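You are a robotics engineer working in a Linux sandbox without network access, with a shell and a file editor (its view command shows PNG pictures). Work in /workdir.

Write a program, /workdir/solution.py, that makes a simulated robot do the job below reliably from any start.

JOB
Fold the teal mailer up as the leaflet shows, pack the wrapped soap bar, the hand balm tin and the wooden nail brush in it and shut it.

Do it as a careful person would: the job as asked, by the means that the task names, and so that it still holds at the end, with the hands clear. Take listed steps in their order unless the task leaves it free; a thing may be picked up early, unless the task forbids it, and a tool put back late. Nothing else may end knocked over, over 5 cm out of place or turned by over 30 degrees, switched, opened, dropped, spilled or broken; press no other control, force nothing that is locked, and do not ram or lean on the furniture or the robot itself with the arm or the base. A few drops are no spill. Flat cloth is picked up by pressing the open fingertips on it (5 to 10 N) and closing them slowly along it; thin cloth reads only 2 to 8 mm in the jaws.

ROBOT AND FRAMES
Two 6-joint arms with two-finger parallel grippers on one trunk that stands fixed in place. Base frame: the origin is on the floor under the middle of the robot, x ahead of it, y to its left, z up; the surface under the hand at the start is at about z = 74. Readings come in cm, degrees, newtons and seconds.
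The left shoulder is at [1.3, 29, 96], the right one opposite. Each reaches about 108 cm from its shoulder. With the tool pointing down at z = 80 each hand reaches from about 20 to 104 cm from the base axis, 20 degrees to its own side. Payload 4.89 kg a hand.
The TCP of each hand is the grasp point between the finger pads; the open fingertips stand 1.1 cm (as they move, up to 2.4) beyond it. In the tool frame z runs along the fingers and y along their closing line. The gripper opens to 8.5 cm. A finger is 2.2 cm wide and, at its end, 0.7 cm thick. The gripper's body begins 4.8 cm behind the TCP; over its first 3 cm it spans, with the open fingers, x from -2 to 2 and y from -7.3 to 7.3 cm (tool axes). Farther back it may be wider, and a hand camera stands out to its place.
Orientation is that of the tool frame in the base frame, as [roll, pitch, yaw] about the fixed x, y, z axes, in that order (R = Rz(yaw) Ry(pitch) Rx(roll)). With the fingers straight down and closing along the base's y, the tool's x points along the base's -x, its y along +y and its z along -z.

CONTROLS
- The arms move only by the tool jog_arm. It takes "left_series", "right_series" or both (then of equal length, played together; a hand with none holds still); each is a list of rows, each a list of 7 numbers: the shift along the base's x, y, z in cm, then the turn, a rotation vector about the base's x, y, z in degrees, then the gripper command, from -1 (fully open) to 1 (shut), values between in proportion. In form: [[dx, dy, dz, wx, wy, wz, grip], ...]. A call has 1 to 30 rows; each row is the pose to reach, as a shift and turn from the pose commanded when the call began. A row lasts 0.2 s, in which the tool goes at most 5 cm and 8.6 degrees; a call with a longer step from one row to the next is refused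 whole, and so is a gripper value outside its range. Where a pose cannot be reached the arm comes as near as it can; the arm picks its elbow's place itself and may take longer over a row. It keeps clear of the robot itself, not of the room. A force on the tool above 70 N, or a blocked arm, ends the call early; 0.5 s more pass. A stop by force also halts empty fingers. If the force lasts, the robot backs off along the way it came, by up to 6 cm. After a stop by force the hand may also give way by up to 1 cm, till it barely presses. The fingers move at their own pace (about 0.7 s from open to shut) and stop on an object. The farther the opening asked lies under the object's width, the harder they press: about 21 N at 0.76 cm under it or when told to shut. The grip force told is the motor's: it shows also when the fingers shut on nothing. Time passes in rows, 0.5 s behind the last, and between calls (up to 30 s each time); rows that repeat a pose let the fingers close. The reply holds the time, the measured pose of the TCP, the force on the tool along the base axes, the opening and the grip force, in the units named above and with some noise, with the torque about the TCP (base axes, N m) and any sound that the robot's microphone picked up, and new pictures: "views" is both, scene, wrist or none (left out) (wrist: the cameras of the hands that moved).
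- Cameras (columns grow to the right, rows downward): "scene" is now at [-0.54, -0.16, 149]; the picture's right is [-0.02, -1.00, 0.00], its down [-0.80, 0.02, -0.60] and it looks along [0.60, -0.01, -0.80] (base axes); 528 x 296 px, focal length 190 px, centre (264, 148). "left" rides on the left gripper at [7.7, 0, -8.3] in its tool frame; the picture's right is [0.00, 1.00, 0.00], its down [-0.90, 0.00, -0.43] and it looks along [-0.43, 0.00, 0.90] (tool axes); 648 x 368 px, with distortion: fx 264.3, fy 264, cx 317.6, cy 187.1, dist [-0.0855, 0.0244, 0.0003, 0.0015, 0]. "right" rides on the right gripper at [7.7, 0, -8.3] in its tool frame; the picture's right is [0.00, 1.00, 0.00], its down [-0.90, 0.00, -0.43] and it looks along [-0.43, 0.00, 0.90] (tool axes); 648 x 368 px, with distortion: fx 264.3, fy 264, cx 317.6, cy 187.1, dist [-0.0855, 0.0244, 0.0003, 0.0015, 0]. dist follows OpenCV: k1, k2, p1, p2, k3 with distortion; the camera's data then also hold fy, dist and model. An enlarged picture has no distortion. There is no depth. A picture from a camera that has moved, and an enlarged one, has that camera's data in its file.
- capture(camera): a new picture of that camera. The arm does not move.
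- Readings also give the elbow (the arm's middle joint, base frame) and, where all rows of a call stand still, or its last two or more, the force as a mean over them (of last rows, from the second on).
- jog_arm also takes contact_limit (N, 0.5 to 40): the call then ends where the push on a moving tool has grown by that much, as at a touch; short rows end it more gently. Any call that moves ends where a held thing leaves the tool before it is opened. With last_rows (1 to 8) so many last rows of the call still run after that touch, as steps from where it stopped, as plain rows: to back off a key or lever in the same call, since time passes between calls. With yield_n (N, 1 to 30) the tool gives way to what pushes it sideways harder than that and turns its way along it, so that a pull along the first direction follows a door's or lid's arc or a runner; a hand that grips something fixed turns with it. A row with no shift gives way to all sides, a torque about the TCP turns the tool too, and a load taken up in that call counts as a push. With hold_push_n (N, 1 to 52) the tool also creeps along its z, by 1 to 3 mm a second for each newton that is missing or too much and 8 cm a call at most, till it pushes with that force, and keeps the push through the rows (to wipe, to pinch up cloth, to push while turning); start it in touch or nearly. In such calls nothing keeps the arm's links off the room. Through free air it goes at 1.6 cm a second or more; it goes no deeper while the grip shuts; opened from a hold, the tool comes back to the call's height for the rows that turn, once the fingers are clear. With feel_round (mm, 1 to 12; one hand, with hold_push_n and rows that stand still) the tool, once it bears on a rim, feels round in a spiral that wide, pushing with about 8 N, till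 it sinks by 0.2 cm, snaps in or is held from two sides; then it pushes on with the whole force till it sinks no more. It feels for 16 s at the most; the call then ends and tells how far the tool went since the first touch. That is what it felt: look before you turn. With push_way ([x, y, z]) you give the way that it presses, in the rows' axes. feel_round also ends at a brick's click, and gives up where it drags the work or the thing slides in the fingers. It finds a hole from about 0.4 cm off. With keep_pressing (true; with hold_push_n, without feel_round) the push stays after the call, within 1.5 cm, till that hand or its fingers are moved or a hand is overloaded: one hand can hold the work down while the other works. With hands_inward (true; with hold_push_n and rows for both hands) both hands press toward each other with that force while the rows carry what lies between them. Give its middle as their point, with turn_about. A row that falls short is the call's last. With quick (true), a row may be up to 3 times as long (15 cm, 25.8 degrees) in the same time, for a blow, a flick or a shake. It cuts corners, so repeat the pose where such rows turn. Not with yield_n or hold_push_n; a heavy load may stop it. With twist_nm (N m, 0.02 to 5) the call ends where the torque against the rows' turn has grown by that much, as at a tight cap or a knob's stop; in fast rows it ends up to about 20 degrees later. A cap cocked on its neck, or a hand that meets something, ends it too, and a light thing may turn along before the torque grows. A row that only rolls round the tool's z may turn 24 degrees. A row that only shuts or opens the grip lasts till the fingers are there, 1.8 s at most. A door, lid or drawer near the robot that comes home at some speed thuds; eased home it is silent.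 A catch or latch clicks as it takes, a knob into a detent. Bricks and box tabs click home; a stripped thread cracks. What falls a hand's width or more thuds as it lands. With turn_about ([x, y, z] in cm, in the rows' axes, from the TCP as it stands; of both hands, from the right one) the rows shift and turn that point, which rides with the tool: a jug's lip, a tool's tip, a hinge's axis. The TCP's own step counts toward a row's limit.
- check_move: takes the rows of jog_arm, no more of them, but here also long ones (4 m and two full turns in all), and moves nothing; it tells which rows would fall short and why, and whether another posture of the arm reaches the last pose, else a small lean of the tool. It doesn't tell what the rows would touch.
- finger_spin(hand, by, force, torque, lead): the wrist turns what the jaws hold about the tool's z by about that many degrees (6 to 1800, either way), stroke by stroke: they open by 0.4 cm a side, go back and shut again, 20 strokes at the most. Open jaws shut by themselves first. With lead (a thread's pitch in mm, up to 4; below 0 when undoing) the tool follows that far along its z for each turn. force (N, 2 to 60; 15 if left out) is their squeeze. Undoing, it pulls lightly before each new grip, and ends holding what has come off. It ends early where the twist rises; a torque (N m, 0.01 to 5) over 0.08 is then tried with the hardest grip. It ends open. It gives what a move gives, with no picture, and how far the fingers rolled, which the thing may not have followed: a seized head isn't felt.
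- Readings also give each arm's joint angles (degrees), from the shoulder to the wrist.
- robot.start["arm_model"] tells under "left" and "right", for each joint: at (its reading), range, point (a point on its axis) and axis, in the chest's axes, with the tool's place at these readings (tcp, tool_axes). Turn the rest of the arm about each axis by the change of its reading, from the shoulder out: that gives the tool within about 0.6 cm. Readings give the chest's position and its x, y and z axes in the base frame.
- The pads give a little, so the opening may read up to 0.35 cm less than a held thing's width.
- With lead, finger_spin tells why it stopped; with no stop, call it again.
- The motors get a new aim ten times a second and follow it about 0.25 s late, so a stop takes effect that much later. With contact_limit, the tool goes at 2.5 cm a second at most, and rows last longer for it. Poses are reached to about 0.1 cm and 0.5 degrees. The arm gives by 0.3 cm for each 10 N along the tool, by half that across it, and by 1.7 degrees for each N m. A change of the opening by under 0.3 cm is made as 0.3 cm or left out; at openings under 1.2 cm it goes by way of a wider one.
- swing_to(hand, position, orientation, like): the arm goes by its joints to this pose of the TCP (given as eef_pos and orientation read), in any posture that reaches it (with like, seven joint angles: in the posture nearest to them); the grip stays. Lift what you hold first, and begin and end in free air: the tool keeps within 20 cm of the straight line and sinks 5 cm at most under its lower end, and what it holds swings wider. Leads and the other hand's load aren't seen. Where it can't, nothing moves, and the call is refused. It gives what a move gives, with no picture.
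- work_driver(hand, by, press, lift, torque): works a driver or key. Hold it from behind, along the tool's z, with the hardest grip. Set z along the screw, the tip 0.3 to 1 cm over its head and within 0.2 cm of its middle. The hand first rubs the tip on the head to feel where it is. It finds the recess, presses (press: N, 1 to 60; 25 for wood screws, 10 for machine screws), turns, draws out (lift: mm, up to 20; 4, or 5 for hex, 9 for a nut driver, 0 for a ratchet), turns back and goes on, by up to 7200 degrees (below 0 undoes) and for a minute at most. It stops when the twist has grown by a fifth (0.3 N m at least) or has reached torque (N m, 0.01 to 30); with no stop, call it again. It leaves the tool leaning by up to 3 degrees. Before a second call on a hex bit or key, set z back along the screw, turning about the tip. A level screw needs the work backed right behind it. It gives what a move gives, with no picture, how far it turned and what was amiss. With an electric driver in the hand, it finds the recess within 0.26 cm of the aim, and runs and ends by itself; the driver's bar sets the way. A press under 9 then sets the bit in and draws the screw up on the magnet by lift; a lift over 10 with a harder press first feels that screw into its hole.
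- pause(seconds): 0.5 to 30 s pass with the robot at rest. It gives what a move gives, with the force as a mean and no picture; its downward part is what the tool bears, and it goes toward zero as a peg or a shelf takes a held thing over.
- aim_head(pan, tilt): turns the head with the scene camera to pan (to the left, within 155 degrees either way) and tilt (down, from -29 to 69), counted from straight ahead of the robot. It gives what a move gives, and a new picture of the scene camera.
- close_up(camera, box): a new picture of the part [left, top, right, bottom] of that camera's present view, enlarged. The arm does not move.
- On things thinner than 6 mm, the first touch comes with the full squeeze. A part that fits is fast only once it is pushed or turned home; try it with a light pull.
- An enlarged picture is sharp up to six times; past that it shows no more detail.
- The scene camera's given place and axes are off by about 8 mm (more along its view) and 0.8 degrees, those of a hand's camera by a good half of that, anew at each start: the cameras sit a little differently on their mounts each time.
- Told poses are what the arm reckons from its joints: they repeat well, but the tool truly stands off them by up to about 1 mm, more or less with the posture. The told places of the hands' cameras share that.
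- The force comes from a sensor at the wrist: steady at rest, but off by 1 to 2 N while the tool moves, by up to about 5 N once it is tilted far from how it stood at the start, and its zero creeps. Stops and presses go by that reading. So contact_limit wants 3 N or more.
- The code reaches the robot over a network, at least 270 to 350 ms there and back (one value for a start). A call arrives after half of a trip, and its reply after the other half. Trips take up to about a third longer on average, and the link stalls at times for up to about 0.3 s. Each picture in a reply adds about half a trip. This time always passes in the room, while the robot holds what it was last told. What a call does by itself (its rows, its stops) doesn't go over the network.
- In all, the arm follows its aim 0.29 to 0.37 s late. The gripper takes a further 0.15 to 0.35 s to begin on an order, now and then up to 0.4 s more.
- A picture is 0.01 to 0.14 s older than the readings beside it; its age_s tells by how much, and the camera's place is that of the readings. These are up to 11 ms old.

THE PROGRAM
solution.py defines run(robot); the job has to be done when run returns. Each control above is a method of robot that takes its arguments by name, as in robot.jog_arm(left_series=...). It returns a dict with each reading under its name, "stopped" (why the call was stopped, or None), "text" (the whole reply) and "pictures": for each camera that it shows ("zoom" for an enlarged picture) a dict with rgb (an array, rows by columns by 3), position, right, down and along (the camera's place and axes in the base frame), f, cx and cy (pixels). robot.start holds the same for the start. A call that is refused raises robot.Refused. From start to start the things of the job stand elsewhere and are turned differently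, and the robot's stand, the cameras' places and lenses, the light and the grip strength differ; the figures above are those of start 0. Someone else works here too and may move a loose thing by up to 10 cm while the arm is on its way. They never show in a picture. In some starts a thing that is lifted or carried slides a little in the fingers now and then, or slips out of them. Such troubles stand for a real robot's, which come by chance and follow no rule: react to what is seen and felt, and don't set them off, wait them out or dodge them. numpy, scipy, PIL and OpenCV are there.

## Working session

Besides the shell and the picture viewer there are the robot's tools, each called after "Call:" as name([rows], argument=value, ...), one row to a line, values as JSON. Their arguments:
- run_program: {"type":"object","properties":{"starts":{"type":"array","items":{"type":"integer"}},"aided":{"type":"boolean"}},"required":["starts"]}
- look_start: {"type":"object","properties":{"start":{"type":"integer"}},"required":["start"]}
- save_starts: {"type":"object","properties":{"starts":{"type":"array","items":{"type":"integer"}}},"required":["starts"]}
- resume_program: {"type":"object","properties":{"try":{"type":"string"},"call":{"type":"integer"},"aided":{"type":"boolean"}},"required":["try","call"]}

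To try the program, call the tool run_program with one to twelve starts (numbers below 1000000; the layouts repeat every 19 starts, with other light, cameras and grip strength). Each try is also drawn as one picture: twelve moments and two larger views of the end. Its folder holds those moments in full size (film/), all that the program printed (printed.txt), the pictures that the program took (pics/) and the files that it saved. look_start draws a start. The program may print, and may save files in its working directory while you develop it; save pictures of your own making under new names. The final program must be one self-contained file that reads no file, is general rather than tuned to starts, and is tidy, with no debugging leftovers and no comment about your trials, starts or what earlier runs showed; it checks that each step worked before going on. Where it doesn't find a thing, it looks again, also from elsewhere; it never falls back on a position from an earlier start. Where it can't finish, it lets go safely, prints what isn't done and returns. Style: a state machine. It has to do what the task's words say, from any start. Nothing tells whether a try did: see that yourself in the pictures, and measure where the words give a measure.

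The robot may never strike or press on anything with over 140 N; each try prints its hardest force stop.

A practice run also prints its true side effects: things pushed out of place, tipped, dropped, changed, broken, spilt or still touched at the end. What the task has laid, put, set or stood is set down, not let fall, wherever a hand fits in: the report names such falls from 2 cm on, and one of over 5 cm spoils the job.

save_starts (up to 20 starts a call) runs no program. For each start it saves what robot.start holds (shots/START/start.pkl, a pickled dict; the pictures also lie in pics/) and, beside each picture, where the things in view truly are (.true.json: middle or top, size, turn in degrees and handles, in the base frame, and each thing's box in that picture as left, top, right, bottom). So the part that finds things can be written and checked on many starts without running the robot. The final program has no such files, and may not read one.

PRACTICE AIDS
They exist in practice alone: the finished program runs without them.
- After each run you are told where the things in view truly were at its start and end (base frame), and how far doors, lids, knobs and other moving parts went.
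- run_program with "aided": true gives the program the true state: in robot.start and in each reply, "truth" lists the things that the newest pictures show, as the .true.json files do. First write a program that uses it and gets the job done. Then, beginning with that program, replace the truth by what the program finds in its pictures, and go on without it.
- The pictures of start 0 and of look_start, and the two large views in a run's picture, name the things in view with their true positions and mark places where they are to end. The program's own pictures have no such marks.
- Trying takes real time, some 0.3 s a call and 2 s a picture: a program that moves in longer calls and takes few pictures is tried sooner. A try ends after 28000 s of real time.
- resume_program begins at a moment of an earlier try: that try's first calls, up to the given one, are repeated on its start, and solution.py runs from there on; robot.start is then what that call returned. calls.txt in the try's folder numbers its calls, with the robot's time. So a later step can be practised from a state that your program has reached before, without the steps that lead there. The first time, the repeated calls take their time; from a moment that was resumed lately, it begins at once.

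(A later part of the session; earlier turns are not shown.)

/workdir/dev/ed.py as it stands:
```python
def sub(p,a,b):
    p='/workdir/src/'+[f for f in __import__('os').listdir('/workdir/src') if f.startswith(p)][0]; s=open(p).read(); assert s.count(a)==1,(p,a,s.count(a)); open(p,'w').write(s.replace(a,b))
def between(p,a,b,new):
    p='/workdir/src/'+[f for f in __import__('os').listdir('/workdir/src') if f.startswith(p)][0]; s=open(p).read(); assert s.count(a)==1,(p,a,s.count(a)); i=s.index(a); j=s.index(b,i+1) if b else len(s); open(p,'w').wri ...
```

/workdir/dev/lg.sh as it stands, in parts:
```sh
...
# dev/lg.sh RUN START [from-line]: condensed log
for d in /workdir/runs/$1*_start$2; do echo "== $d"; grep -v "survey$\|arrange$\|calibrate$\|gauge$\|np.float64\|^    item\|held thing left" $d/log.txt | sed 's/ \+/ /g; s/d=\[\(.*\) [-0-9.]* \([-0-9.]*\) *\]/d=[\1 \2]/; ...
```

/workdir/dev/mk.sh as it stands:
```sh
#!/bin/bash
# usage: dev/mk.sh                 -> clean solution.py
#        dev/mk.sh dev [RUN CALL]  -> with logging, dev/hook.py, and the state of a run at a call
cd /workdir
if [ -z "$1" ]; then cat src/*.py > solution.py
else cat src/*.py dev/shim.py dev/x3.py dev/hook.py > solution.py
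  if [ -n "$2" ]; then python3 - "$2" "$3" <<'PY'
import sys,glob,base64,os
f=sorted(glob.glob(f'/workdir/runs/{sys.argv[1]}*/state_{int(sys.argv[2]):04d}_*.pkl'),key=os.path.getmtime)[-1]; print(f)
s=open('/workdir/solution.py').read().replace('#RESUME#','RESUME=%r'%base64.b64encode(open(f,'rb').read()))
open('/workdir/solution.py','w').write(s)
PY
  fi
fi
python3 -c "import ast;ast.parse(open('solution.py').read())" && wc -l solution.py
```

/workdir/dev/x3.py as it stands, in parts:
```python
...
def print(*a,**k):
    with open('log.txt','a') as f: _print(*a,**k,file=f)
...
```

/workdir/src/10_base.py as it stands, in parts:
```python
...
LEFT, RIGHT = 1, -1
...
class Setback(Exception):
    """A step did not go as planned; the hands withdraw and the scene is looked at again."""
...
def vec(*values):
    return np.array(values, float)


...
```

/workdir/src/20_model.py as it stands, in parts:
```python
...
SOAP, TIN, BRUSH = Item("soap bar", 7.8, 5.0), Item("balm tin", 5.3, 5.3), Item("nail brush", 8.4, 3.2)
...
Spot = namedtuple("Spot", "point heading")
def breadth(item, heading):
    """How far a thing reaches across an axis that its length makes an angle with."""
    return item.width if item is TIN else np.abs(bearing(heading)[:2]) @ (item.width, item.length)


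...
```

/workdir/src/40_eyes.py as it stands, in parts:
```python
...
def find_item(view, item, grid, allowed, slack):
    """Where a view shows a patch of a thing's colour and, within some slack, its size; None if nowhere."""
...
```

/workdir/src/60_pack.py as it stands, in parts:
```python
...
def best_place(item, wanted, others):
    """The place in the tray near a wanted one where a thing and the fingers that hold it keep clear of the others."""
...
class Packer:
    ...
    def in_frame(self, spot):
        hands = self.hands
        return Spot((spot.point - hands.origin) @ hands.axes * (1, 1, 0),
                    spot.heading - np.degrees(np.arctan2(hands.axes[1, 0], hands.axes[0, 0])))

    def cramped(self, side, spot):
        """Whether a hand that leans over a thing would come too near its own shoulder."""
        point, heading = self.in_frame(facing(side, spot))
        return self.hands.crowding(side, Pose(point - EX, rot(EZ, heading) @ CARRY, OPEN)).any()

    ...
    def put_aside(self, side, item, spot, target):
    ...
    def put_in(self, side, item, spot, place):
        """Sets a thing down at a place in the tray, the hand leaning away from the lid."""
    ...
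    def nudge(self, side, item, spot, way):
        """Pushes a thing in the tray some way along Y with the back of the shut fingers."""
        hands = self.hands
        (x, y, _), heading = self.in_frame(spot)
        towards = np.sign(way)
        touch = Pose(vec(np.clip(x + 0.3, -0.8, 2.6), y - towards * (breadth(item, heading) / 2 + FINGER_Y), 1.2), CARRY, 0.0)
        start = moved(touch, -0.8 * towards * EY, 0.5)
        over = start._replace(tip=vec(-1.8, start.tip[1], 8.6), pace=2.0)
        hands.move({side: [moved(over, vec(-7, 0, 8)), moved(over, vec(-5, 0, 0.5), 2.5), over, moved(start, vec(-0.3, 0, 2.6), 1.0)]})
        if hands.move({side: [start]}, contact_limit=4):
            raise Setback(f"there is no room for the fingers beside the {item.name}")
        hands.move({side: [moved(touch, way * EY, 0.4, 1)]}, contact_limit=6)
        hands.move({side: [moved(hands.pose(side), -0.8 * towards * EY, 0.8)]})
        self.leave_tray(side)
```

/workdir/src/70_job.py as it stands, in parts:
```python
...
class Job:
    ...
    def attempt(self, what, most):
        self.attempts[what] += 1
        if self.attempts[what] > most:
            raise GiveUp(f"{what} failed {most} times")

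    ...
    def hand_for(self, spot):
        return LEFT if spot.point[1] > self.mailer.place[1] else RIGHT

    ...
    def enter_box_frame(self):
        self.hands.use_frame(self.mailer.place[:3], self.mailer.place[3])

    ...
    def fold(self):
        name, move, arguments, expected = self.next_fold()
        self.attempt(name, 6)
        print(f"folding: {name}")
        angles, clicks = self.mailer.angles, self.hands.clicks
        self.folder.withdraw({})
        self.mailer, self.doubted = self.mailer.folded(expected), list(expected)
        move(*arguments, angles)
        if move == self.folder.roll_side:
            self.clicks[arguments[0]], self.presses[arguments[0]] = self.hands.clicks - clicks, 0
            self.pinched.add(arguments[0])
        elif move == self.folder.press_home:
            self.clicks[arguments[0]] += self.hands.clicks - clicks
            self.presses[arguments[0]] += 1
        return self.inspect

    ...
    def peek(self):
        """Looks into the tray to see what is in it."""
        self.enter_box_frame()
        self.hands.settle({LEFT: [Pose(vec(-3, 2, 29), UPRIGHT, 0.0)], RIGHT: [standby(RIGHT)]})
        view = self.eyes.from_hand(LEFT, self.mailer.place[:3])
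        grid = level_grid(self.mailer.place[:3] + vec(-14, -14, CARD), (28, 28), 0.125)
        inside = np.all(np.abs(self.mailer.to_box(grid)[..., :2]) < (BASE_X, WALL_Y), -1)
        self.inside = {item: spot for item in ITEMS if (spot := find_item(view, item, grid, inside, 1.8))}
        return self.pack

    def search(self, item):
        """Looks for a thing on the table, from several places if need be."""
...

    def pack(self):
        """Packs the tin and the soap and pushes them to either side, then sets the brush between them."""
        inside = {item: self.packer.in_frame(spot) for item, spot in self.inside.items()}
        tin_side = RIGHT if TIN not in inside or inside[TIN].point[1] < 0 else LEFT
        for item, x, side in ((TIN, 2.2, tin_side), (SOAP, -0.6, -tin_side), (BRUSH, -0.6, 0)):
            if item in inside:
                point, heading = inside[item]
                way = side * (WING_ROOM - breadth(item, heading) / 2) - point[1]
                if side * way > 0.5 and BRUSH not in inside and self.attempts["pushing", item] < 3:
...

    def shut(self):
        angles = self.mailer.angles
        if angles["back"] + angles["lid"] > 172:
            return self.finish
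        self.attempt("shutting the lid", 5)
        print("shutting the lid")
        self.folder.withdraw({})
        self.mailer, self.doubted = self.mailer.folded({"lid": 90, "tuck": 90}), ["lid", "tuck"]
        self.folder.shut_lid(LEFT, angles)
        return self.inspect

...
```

```bash
cd /workdir && python3 - <<'E'
import sys; sys.path.insert(0,'dev')
from ed import *
between('70','    def pack(self):','    def shut(self)','''    def in_tray(self):
        """The things in the tray in the box frame, and the side that each thing belongs on."""
        inside = {item: self.packer.in_frame(spot) for item, spot in self.inside.items()}
        side = RIGHT if TIN not in inside or inside[TIN].point[1] < 0 else LEFT
        return inside, {TIN: side, SOAP: -side, BRUSH: 0}

    def make_room(self):
        """Pushes the soap and the tin to either side of the tray, so that the brush fits between them."""
        inside, sides = self.in_tray()
        for item in (SOAP, TIN):
            if item in inside and BRUSH not in inside and self.attempts["pushing", item] < 3:
                point, heading = inside[item]
                way = sides[item] * (WING_ROOM - breadth(item, heading) / 2) - point[1]
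                if sides[item] * way > 0.45:
                    self.attempts["pushing", item] += 1
                    print(f"pushing the {item.name} to the side")
                    self.packer.nudge(LEFT, item, self.inside[item], way)
                    return self.peek
        return self.pack

    def pack(self):
        """Packs the next thing that is not yet in the tray."""
        inside, sides = self.in_tray()
        for item, x in ((TIN, 2.2), (SOAP, -0.6), (BRUSH, -0.6)):
            if item in inside:
                continue
            spot = self.search(item)
            if spot is None and item in self.placed:
                continue
            self.attempt(f"packing the {item.name}", 6)
            if spot is None:
                raise Setback(f"the {item.name} is not in sight")
            hand = self.hand_for(spot)
            if item is not TIN and self.packer.cramped(hand, spot):
                self.packer.put_aside(hand, item, spot, Spot(spot.point, -hand * 90))
                spot = Spot(spot.point, -hand * 90)
            print(f"packing the {item.name}")
            self.enter_box_frame()
            self.packer.put_in(hand, item, spot, best_place(item, vec(x, sides[item] * HAND_ROOM, 0), inside))
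            self.placed.add(item)
            return self.inspect
        self.packed = True
        return self.inspect

''')
sub('70','''find_item(view, item, grid, inside, 1.8))}
        return self.pack''','''find_item(view, item, grid, inside, 1.8))}
        return self.make_room''')
sub('60','np.clip(x + 0.3, -0.8, 2.6)','np.clip(x + 0.3, -0.8, 3.4)')
E
cat > dev/hook.py <<'E'
def until(job,D,state): return job.attempts["getting over setbacks"]>5
E
dev/mk.sh dev
```

```text
1889 solution.py
```

Call:
run_program(starts=[1,5,7,2], aided=true)

```text
start 1: the program ran to its end; ended at 1006 s after 375 calls; force stops 0; side effects: none; picture: runs/065_start1/film.png
truly, at the start (base frame, cm): teal mailer middle [66.3, 5.7, 74.1], turned -97.0 degrees; wrapped soap bar middle [52.6, 26.2, 75.0], turned 129.0 degrees; teal mailer inside top [66.7, 5.6, 74.3], turned -97.0 degrees; hand balm tin middle [55.0, -26.4, 74.9], turned -104.0 degrees; wooden nail brush middle [70.8, -27.6, 75.0], turned 79.0 degrees; teal mailer left front ear middle [58.2, 20.2, 74.1], turned to -0.0 degrees (shut 90.0, open 0.0); teal mailer left wall top middle [68.4, 23.2, 74.1], turned to 0.0 degrees (shut 90.0, open 0.0); teal mailer left outer wall middle [67.9, 19.7, 74.1], turned to 0.0 degrees (shut 90.0, open 0.0); teal mailer left inner wall middle [68.8, 26.7, 74.1], turned to 0.0 degrees (shut 90.0, open 0.0); teal mailer front wall middle [56.5, 6.8, 74.1], turned to 0.0 degrees (shut 90.0, open 0.0); teal mailer right inner wall middle [63.8, -15.4, 74.1], turned to 0.0 degrees (shut 90.0, open 0.0); teal mailer left back ear middle [77.6, 17.9, 74.1], turned to 0.0 degrees (shut 90.0, open 0.0); teal mailer right wall top middle [64.2, -11.9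, 74.1], turned to 0.0 degrees (shut 90.0, open 0.0); teal mailer right outer wall middle [64.6, -8.3, 74.1], turned to 0.0 degrees (shut 90.0, open 0.0); teal mailer right front ear middle [55.0, -6.6, 74.1], turned to -0.0 degrees (shut 90.0, open 0.0); teal mailer back wall middle [76.1, 4.5, 74.1], turned to -0.0 degrees (shut 90.0, open 0.0)
truly, at the end (base frame, cm): teal mailer middle [64.1, 5.7, 74.1], turned -94.0 degrees; teal mailer left wall top middle [64.8, 16.2, 80.6], turned to 93.2 degrees (shut 90.0, open 0.0); teal mailer left outer wall middle [64.8, 16.6, 77.4], turned to 89.6 degrees (shut 90.0, open 0.0); teal mailer left lid wing middle [64.7, 15.1, 78.0], turned to 97.6 degrees (shut 90.0, open 0.0); teal mailer left inner wall middle [64.8, 15.9, 77.4], turned to 86.2 degrees (shut 90.0, open 0.0); teal mailer right wall top middle [63.5, -4.8, 80.6], turned to 93.8 degrees (shut 90.0, open 0.0)
truly, parts that move: teal mailer left front ear turns from 90 (shut) to 0 (open) degrees: -0 at the start, -33.5 to 157.3 on the way, 89.6 at the end; teal mailer left wall top turns from 90 (shut) to 0 (open) degrees: 0 at the start, 0 to 99.4 on the way, 93.2 at the end; teal mailer left outer wall turns from 90 (shut) to 0 (open) degrees: 0 at the start, 0 to 92.7 on the way, 89.6 at the end; teal mailer left inner wall turns from 90 (shut) to 0 (open) degrees: 0 at the start, 0 to 108.9 on the way, 86.2 at the end; teal mailer front wall turns from 90 (shut) to 0 (open) degrees: 0 at the start, 0 to 148.4 on the way, 89.2 at the end; teal mailer right inner wall turns from 90 (shut) to 0 (open) degrees: 0 at the start, 0 to 99 on the way, 85.5 at the end; teal mailer left back ear turns from 90 (shut) to 0 (open) degrees: 0 at the start,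 -39.3 to 153 on the way, 89.6 at the end; teal mailer right wall top turns from 90 (shut) to 0 (open) degrees: 0 at the start, -0.3 to 99.4 on the way, 93.8 at the end

start 5: the program ran to its end; ended at 1186 s after 436 calls; force stops 0; side effects: none; picture: runs/065_start5/film.png
truly, at the start (base frame, cm): teal mailer middle [66.6, -5.9, 74.1], turned 159.0 degrees; wrapped soap bar middle [52.0, 28.8, 75.0], turned -2.0 degrees; teal mailer inside top [66.5, -6.2, 74.3], turned 159.0 degrees; hand balm tin middle [52.1, -40.1, 74.9], turned -14.0 degrees; wooden nail brush middle [42.4, -31.2, 75.0], turned -100.0 degrees; teal mailer tuck flap middle [56.2, -32.9, 74.1], turned to -0.0 degrees (shut 90.0, open 0.0); teal mailer right front ear middle [57.6, 8.1, 74.1], turned to -0.0 degrees (shut 90.0, open 0.0); leaflet middle [88.9, -45.8, 87.3], turned -100.0 degrees; teal mailer left lid wing middle [70.9, -28.7, 74.1], turned to 0.0 degrees (shut 90.0, open 0.0); teal mailer right wall top middle [50.1, 0.5, 74.1], turned to 0.0 degrees (shut 90.0, open 0.0); teal mailer right inner wall middle [46.8, 1.8, 74.1], turned to 0.0 degrees (shut 90.0, open 0.0); teal mailer right outer wall middle [53.5, -0.8, 74.1], turned to 0.0 degrees (shut 90.0, open 0.0); teal mailer lid middle [59.6, -24.2, 74.1], turned to 0.0 degrees (shut 90.0, open 0.0); teal mailer front wall middle [70.2, 3.4, 74.1], turned to 0.0 degrees (shut 90.0, open 0.0); teal mailer right back ear middle [50.5, -10.1, 74.1], turned to 0.0 degrees (shut 90.0, open 0.0); teal mailer right lid wing middle [48.2, -20.0, 74.1], turned to 0.0 degrees (shut 90.0, open 0.0)
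truly, at the end (base frame, cm): teal mailer right wall top middle [52.6, -7.1, 80.6], turned to 93.0 degrees (shut 90.0, open 0.0); teal mailer left wall top middle [54.4, 13.8, 80.6], turned to 92.9 degrees (shut 90.0, open 0.0); teal mailer right outer wall middle [52.6, -7.5, 77.4], turned to 89.6 degrees (shut 90.0, open 0.0); teal mailer left outer wall middle [54.5, 14.2, 77.4], turned to 89.6 degrees (shut 90.0, open 0.0); teal mailer right inner wall middle [52.6, -6.8, 77.4], turned to 86.3 degrees (shut 90.0, open 0.0); teal mailer right lid wing middle [52.7, -5.9, 78.0], turned to 100.2 degrees (shut 90.0, open 0.0); teal mailer left lid wing middle [54.3, 12.7, 78.0], turned to 96.2 degrees (shut 90.0, open 0.0); teal mailer left inner wall middle [54.4, 13.4, 77.4], turned to 86.5 degrees (shut 90.0, open 0.0); teal mailer lid middle [53.6, 3.3, 80.4], turned to 90.9 degrees (shut 90.0, open 0.0)
truly, parts that move: teal mailer tuck flap turns from 90 (shut) to 0 (open) degrees: -0 at the start, -0 to 115.1 on the way, 88.7 at the end; teal mailer right front ear turns from 90 (shut) to 0 (open) degrees: -0 at the start, -39.9 to 155.3 on the way, 89.6 at the end; teal mailer left lid wing turns from 90 (shut) to 0 (open) degrees: 0 at the start, -19.2 to 170.7 on the way, 96.2 at the end; teal mailer right wall top turns from 90 (shut) to 0 (open) degrees: 0 at the start, -0.3 to 99.5 on the way, 93 at the end; teal mailer right inner wall turns from 90 (shut) to 0 (open) degrees: 0 at the start, 0 to 109.3 on the way, 86.3 at the end; teal mailer right outer wall turns from 90 (shut) to 0 (open) degrees: 0 at the start, 0 to 92.7 on the way, 89.6 at the end; teal mailer lid turns from 90 (shut) to 0 (open) degrees: 0 at the start, -4.5 to 91 on the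 way, 90.9 at the end; teal mailer front wall turns from 90 (shut) to 0 (open) degrees: 0 at the start, 0 to 149.9 on the way, 89.3 at the end

start 7: the program ran to its end; ended at 1148 s after 417 calls; force stops 0; side effects: none; picture: runs/065_start7/film.png
truly, at the start (base frame, cm): teal mailer middle [65.2, 9.8, 74.1], turned 35.0 degrees; wrapped soap bar middle [58.4, 45.3, 75.0], turned -171.0 degrees; teal mailer inside top [65.0, 10.2, 74.3], turned 35.0 degrees; hand balm tin middle [62.4, -18.7, 74.9], turned -136.0 degrees; wooden nail brush middle [78.4, -14.5, 75.0], turned -106.0 degrees; teal mailer tuck flap middle [48.5, 33.6, 74.1], turned to -0.0 degrees (shut 90.0, open 0.0); teal mailer lid middle [53.9, 25.9, 74.1], turned to -0.0 degrees (shut 90.0, open 0.0); teal mailer left front ear middle [59.8, -5.9, 74.1], turned to -0.0 degrees (shut 90.0, open 0.0); teal mailer right lid wing middle [63.8, 33.0, 74.1], turned to 0.0 degrees (shut 90.0, open 0.0); teal mailer left lid wing middle [43.9, 19.1, 74.1], turned to 0.0 degrees (shut 90.0, open 0.0); teal mailer left inner wall middle [47.8, -2.3, 74.1], turned to 0.0 degrees (shut 90.0, open 0.0); teal mailer left wall top middle [50.7, -0.3, 74.1], turned to 0.0 degrees (shut 90.0, open 0.0); teal mailer back wall middle [59.5, 18.0, 74.1], turned to -0.0 degrees (shut 90.0, open 0.0); teal mailer left outer wall middle [53.7, 1.8, 74.1], turned to 0.0 degrees (shut 90.0, open 0.0); teal mailer right back ear middle [70.6, 25.6, 74.1], turned to 0.0 degrees (shut 90.0, open 0.0); teal mailer left back ear middle [48.5, 10.1, 74.1], turned to 0.0 degrees (shut 90.0, open 0.0)
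truly, at the end (base frame, cm): teal mailer middle [62.9, 13.3, 74.1], turned -90.0 degrees; teal mailer left wall top middle [62.9, 23.8, 80.6], turned to 92.3 degrees (shut 90.0, open 0.0); teal mailer left outer wall middle [62.9, 24.2, 77.4], turned to 89.6 degrees (shut 90.0, open 0.0); teal mailer left lid wing middle [62.8, 22.7, 78.0], turned to 97.5 degrees (shut 90.0, open 0.0); teal mailer left inner wall middle [62.9, 23.4, 77.4], turned to 87.1 degrees (shut 90.0, open 0.0); teal mailer front wall middle [56.2, 13.3, 77.4], turned to 89.2 degrees (shut 90.0, open 0.0); teal mailer tuck flap middle [56.5, 13.3, 77.3], turned to 88.7 degrees (shut 90.0, open 0.0); teal mailer lid middle [62.9, 13.3, 80.4], turned to 90.9 degrees (shut 90.0, open 0.0)
truly, parts that move: teal mailer tuck flap turns from 90 (shut) to 0 (open) degrees: -0 at the start, -0 to 115 on the way, 88.7 at the end; teal mailer lid turns from 90 (shut) to 0 (open) degrees: -0 at the start, -3.9 to 90.9 on the way, 90.9 at the end; teal mailer left front ear turns from 90 (shut) to 0 (open) degrees: -0 at the start, -28.1 to 156.2 on the way, 89.6 at the end; teal mailer right lid wing turns from 90 (shut) to 0 (open) degrees: 0 at the start, -0.7 to 172 on the way, 101.2 at the end; teal mailer left lid wing turns from 90 (shut) to 0 (open) degrees: 0 at the start, -15 to 171.6 on the way, 97.5 at the end; teal mailer left inner wall turns from 90 (shut) to 0 (open) degrees: 0 at the start, 0 to 108.9 on the way, 87.1 at the end; teal mailer left wall top turns from 90 (shut) to 0 (open) degrees: 0 at the start, 0 to 99.4 on the way, 92.3 at the end; teal mailer back wall turns from 90 (shut) to 0 (open) degrees: -0 at the start, -0 to 151.7 on the way, 89.5 at the end

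start 2: the program ran to its end; ended at 1095 s after 404 calls; force stops 0; side effects: none; picture: runs/065_start2/film.png
truly, at the start (base frame, cm): teal mailer middle [68.5, 2.0, 74.1], turned -30.0 degrees; wrapped soap bar middle [65.8, 32.8, 75.0], turned -166.0 degrees; teal mailer inside top [68.7, 2.3, 74.3], turned -30.0 degrees; hand balm tin middle [55.6, -24.7, 74.9], turned 30.0 degrees; wooden nail brush middle [75.5, -34.4, 75.0], turned -91.0 degrees; teal mailer left back ear middle [61.5, 17.1, 74.1], turned to 0.0 degrees (shut 90.0, open 0.0); teal mailer left lid wing middle [67.6, 25.2, 74.1], turned to 0.0 degrees (shut 90.0, open 0.0); teal mailer left wall top middle [53.1, 10.7, 74.1], turned to 0.0 degrees (shut 90.0, open 0.0); teal mailer left outer wall middle [56.2, 8.9, 74.1], turned to 0.0 degrees (shut 90.0, open 0.0); teal mailer left inner wall middle [50.0, 12.4, 74.1], turned to 0.0 degrees (shut 90.0, open 0.0); teal mailer lid middle [78.1, 19.1, 74.1], turned to 0.0 degrees (shut 90.0, open 0.0); teal mailer back wall middle [73.3, 10.6, 74.1], turned to -0.0 degrees (shut 90.0, open 0.0); teal mailer right front ear middle [75.4, -13.2, 74.1], turned to -0.0 degrees (shut 90.0, open 0.0); teal mailer tuck flap middle [82.8, 27.3, 74.1], turned to -0.0 degrees (shut 90.0, open 0.0); teal mailer front wall middle [63.6, -6.6, 74.1], turned to 0.0 degrees (shut 90.0, open 0.0); teal mailer left front ear middle [51.9, 0.1, 74.1], turned to -0.0 degrees (shut 90.0, open 0.0)
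truly, at the end (base frame, cm): teal mailer middle [63.5, -0.6, 74.1], turned -89.0 degrees; teal mailer right wall top middle [63.7, -11.1, 80.6], turned to 92.7 degrees (shut 90.0, open 0.0); teal mailer right outer wall middle [63.7, -11.4, 77.4], turned to 89.6 degrees (shut 90.0, open 0.0); teal mailer right inner wall middle [63.7, -10.7, 77.4], turned to 86.7 degrees (shut 90.0, open 0.0); teal mailer right lid wing middle [63.7, -9.8, 78.0], turned to 101.3 degrees (shut 90.0, open 0.0); teal mailer left wall top middle [63.3, 9.9, 80.6], turned to 94.1 degrees (shut 90.0, open 0.0)
truly, parts that move: teal mailer left back ear turns from 90 (shut) to 0 (open) degrees: 0 at the start, -38.1 to 153.7 on the way, 89.6 at the end; teal mailer left lid wing turns from 90 (shut) to 0 (open) degrees: 0 at the start, -17 to 172 on the way, 96.6 at the end; teal mailer left wall top turns from 90 (shut) to 0 (open) degrees: 0 at the start, 0 to 99 on the way, 94.1 at the end; teal mailer left outer wall turns from 90 (shut) to 0 (open) degrees: 0 at the start, 0 to 92.8 on the way, 89.6 at the end; teal mailer left inner wall turns from 90 (shut) to 0 (open) degrees: 0 at the start, 0 to 99.1 on the way, 85.3 at the end; teal mailer lid turns from 90 (shut) to 0 (open) degrees: 0 at the start, -1.3 to 91 on the way, 91 at the end; teal mailer back wall turns from 90 (shut) to 0 (open) degrees: -0 at the start, -0 to 150.8 on the way, 89.9 at the end; teal mailer right front ear turns from 90 (shut) to 0 (open) degrees: -0 at the start, -31.2 to 158 on the way, 89.6 at the end
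```

```bash
cd /workdir; cp -r src dev/src_065; for s in 1 5 7 2; do echo "== $s"; grep -v "^    see\|^    item\|held thing left\|survey$\|arrange$\|calibrate$\|gauge$\|peek$\|pack$\|make_room$\|^    \[" runs/065_start$s/log.txt | sed 's/^\[\([0-9]*\) t=[0-9]*\] /\1 /; s/folding: //; s/ \+/ /g' | tr '\n' ';' | cut -c1-1500; echo; grep "^    item" runs/065_start$s/log.txt | tail -3; grep "^    see" runs/065_start$s/log.txt | tail -1 | sed 's/ \+/ /g' | cut -c1-150; done
```

```text
== 1
putting the soap bar aside;sliding the blank;45 front wall;61 lid's raising;76 back wall;88 back wall;100 left wing's straightening;113 left ears;128 right ears;143 left outer wall;159 right outer wall;175 squaring;186 left inner wall;201 left tabs; # 204 heard: click, click;210 right inner wall; # 217 heard: click, click;227 right tabs;236 left wing;248 right wing;260 tuck flap's kink;274 tuck flap;packing the balm tin;pushing the balm tin to the side;packing the soap bar;pushing the soap bar to the side;packing the nail brush;360 shut;shutting the lid;374 shut;374 finish;done: the mailer is folded, packed and shut;

    item soap bar [63.76 11.02] -2 true [63.6, 11.3, 75.3] 177.0
    item balm tin [66.07 -0.02] 0 true [66.0, 0.2, 75.2] 178.0
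    item nail brush [63.32  4.94] -4 true [63.2, 5.2, 75.3] -3.0
 see 0.6s [64.05 5.73 74. -3.78] d=[-0.05 0.03 0.05 0.22] front=90 back=89 lid=115(91!) tuck=90 fearL=90 bearL=90 wingL=103(98) outerL=89 topL=90(93) 
== 5
putting the soap bar aside;22 recover;putting the soap bar aside;setback at 32: the fingers closed to 0.9 cm on the soap bar;32 recover;sliding the blank;putting the soap bar aside;sliding the blank;sliding the blank;sliding the blank;sliding the blank;91 front wall;107 lid's raising;122 back wall;134 back wall;146 left wing's straightening;159 left ears;174 right ears;189 left outer wall;205 right outer wall;221 squaring;232 left inner wall;248 left tabs; # 251 heard: click, click;257 right inner wall;272 right tabs; # 275 heard: click, click;281 left wing;293 right wing;305 tuck flap's kink;318 tuck flap;packing the balm tin;pushing the balm tin to the side;packing the soap bar;pushing the soap bar to the side;packing the nail brush;421 shut;shutting the lid;435 shut;435 finish;done: the mailer is folded, packed and shut;

    item soap bar None true [53.3, 8.9, 75.3] -4.0
    item balm tin [55.28 -2.28] 0 true [55.1, -2.2, 75.2] -84.0
    item nail brush [52.74  3.  ] -6 true [52.5, 3.1, 75.3] 175.0
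 see 0.8s [53.54 3.35 74.02 -4.82] d=[0.04 0.05 0.07 0.18] front=87(89) back=90 lid=85(91!) tuck=87(89) fearL=90 bearL=90 wingL=101(96) outerL=89 topL
== 7
putting the nail brush aside;sliding the blank;sliding the blank;sliding the blank;sliding the blank;sliding the blank;sliding the blank;77 front wall;93 lid's raising;108 back wall;120 back wall;132 left wing's straightening;145 left ears;160 right ears;175 left outer wall;191 right outer wall;207 squaring;218 left inner wall;putting the soap bar aside;246 left tabs; # 249 heard: click, click;255 right inner wall;270 right tabs; # 273 heard: click, click;279 left wing;291 right wing;303 tuck flap's kink;316 tuck flap;packing the balm tin;pushing the balm tin to the side;packing the soap bar;pushing the soap bar to the side;packing the nail brush;402 shut;shutting the lid;416 shut;416 finish;done: the mailer is folded, packed and shut;

    item soap bar [62.05 19.05] 0 true [61.8, 19.1, 75.3] -179.0
    item balm tin [64.8   8.05] 0 true [64.7, 8.0, 75.2] 158.0
    item nail brush [62.05 13.17] 0 true [61.8, 13.2, 75.3] -180.0
 see 0.7s [62.68 13.4 73.99 0.18] d=[-0.22 0.1 0.04 0.18] front=90 back=89 lid=110(91!) tuck=90 fearL=90 bearL=90 wingL=100(98) outerL=90 topL=90(92) 
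== 2
putting the balm tin aside;sliding the blank;sliding the blank;sliding the blank;58 front wall;74 lid's raising;89 back wall;101 back wall;113 left wing's straightening;126 left ears;141 right ears;156 left outer wall;172 right outer wall;188 squaring;199 left inner wall; # 206 heard: click, click;216 left tabs;225 right inner wall;241 right tabs; # 244 heard: click, click;250 left wing;262 right wing;274 tuck flap's kink;287 tuck flap;packing the balm tin;setback at 309: the fingers closed to 1.0 cm on the balm tin;309 recover;packing the balm tin;pushing the balm tin to the side;packing the soap bar;pushing the soap bar to the side;packing the nail brush;389 shut;shutting the lid;403 shut;403 finish;done: the mailer is folded, packed and shut;

    item soap bar [62.7  4.8] 0 true [62.5, 4.9, 75.3] -178.0
    item balm tin [66.07 -6.01] 0 true [65.9, -5.9, 75.2] -36.0
    item nail brush [62.82 -1.26] 0 true [62.6, -1.1, 75.3] -179.0
 see 0.7s [63.45 -0.51 74.01 0.95] d=[-0.05 0.09 0.06 -0.05] front=90 back=90 lid=83(91!) tuck=85(89) fearL=90 bearL=90 wingL=102(97) outerL=89 topL=9
```

View /workdir/runs/065_start1/film.png

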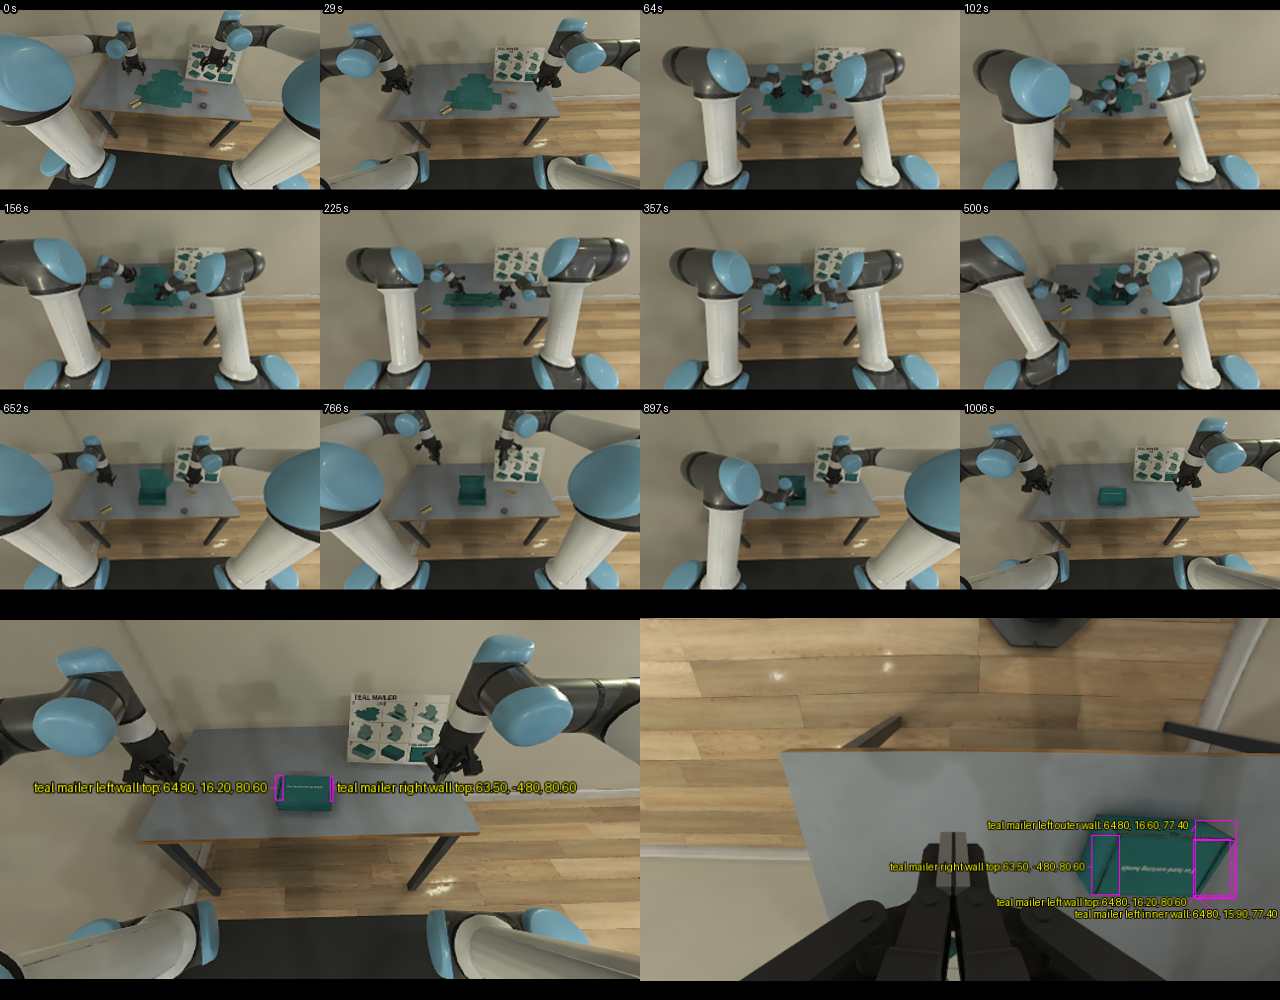

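```bash
cd /workdir && ls && wc -l dev/src/* 2>/dev/null || ls dev
```

```text
dev
pics
runs
shots
solution.py
src
start0
Run 050: wings (79,78), kink (38), fold_tuck (127->~73) all WORK; checkpoint 050_start12 call 204 = tuck done. shut_lid jammed at lid=24 (19..47 N, box dragged) - wing on rim? investigate.
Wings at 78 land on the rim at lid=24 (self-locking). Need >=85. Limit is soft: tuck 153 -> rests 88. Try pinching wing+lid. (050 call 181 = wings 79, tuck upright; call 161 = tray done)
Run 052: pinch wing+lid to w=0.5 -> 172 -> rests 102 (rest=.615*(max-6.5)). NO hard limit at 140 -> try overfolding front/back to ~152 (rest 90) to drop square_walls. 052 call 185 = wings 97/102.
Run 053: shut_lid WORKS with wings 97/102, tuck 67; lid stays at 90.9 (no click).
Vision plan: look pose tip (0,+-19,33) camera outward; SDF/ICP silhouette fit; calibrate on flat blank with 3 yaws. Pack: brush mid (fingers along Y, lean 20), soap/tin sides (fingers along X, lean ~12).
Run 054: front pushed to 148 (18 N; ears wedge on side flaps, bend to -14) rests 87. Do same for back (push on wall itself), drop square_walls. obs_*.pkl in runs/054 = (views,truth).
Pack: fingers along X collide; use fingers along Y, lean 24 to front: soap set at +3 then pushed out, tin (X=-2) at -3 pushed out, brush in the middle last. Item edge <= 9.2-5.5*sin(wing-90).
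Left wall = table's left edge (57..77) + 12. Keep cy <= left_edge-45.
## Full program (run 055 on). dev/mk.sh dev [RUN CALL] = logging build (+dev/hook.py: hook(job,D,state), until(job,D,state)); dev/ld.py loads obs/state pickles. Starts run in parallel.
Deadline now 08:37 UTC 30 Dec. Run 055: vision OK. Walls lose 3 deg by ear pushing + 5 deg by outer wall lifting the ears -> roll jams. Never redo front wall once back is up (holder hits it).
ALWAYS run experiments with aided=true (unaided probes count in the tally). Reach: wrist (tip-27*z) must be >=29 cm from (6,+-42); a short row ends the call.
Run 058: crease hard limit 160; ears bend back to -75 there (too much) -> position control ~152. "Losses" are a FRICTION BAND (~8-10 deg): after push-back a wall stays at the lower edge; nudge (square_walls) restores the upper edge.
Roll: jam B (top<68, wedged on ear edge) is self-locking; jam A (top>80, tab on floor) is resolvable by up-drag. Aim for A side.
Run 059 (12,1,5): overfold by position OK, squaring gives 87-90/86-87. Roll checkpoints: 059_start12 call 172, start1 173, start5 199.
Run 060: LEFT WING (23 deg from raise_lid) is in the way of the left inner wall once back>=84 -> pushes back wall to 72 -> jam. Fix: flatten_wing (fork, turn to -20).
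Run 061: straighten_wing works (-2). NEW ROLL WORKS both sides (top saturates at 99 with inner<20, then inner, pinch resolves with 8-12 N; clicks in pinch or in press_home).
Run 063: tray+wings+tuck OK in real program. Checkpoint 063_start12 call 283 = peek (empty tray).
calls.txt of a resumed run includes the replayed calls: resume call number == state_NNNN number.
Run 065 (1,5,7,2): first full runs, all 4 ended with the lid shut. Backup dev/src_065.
a.png
a1.py
b.png
chk.py
colours.py
dry.py
e1.py
e2.py
e3.py
e4.py
e5.py
e6.py
e7.py
e8.py
e9.py
ed.py
geo.py
hook.py
kin.py
lay.py
ld.py
lg.sh
lib0.py
m.png
mk.sh
mont.py
sheet.png
shim.py
src_053
src_065
t1.py
t10.py
t11.py
t12.py
t13.py
t14.py
t15.py
t16.py
t2.py
t3.py
t4.py
t5.py
t6.py
t7.py
t8.py
t9.py
tab.py
top.py
v1.py
v2.py
v3.py
v4.py
x1.py
x2.py
x3.py
```

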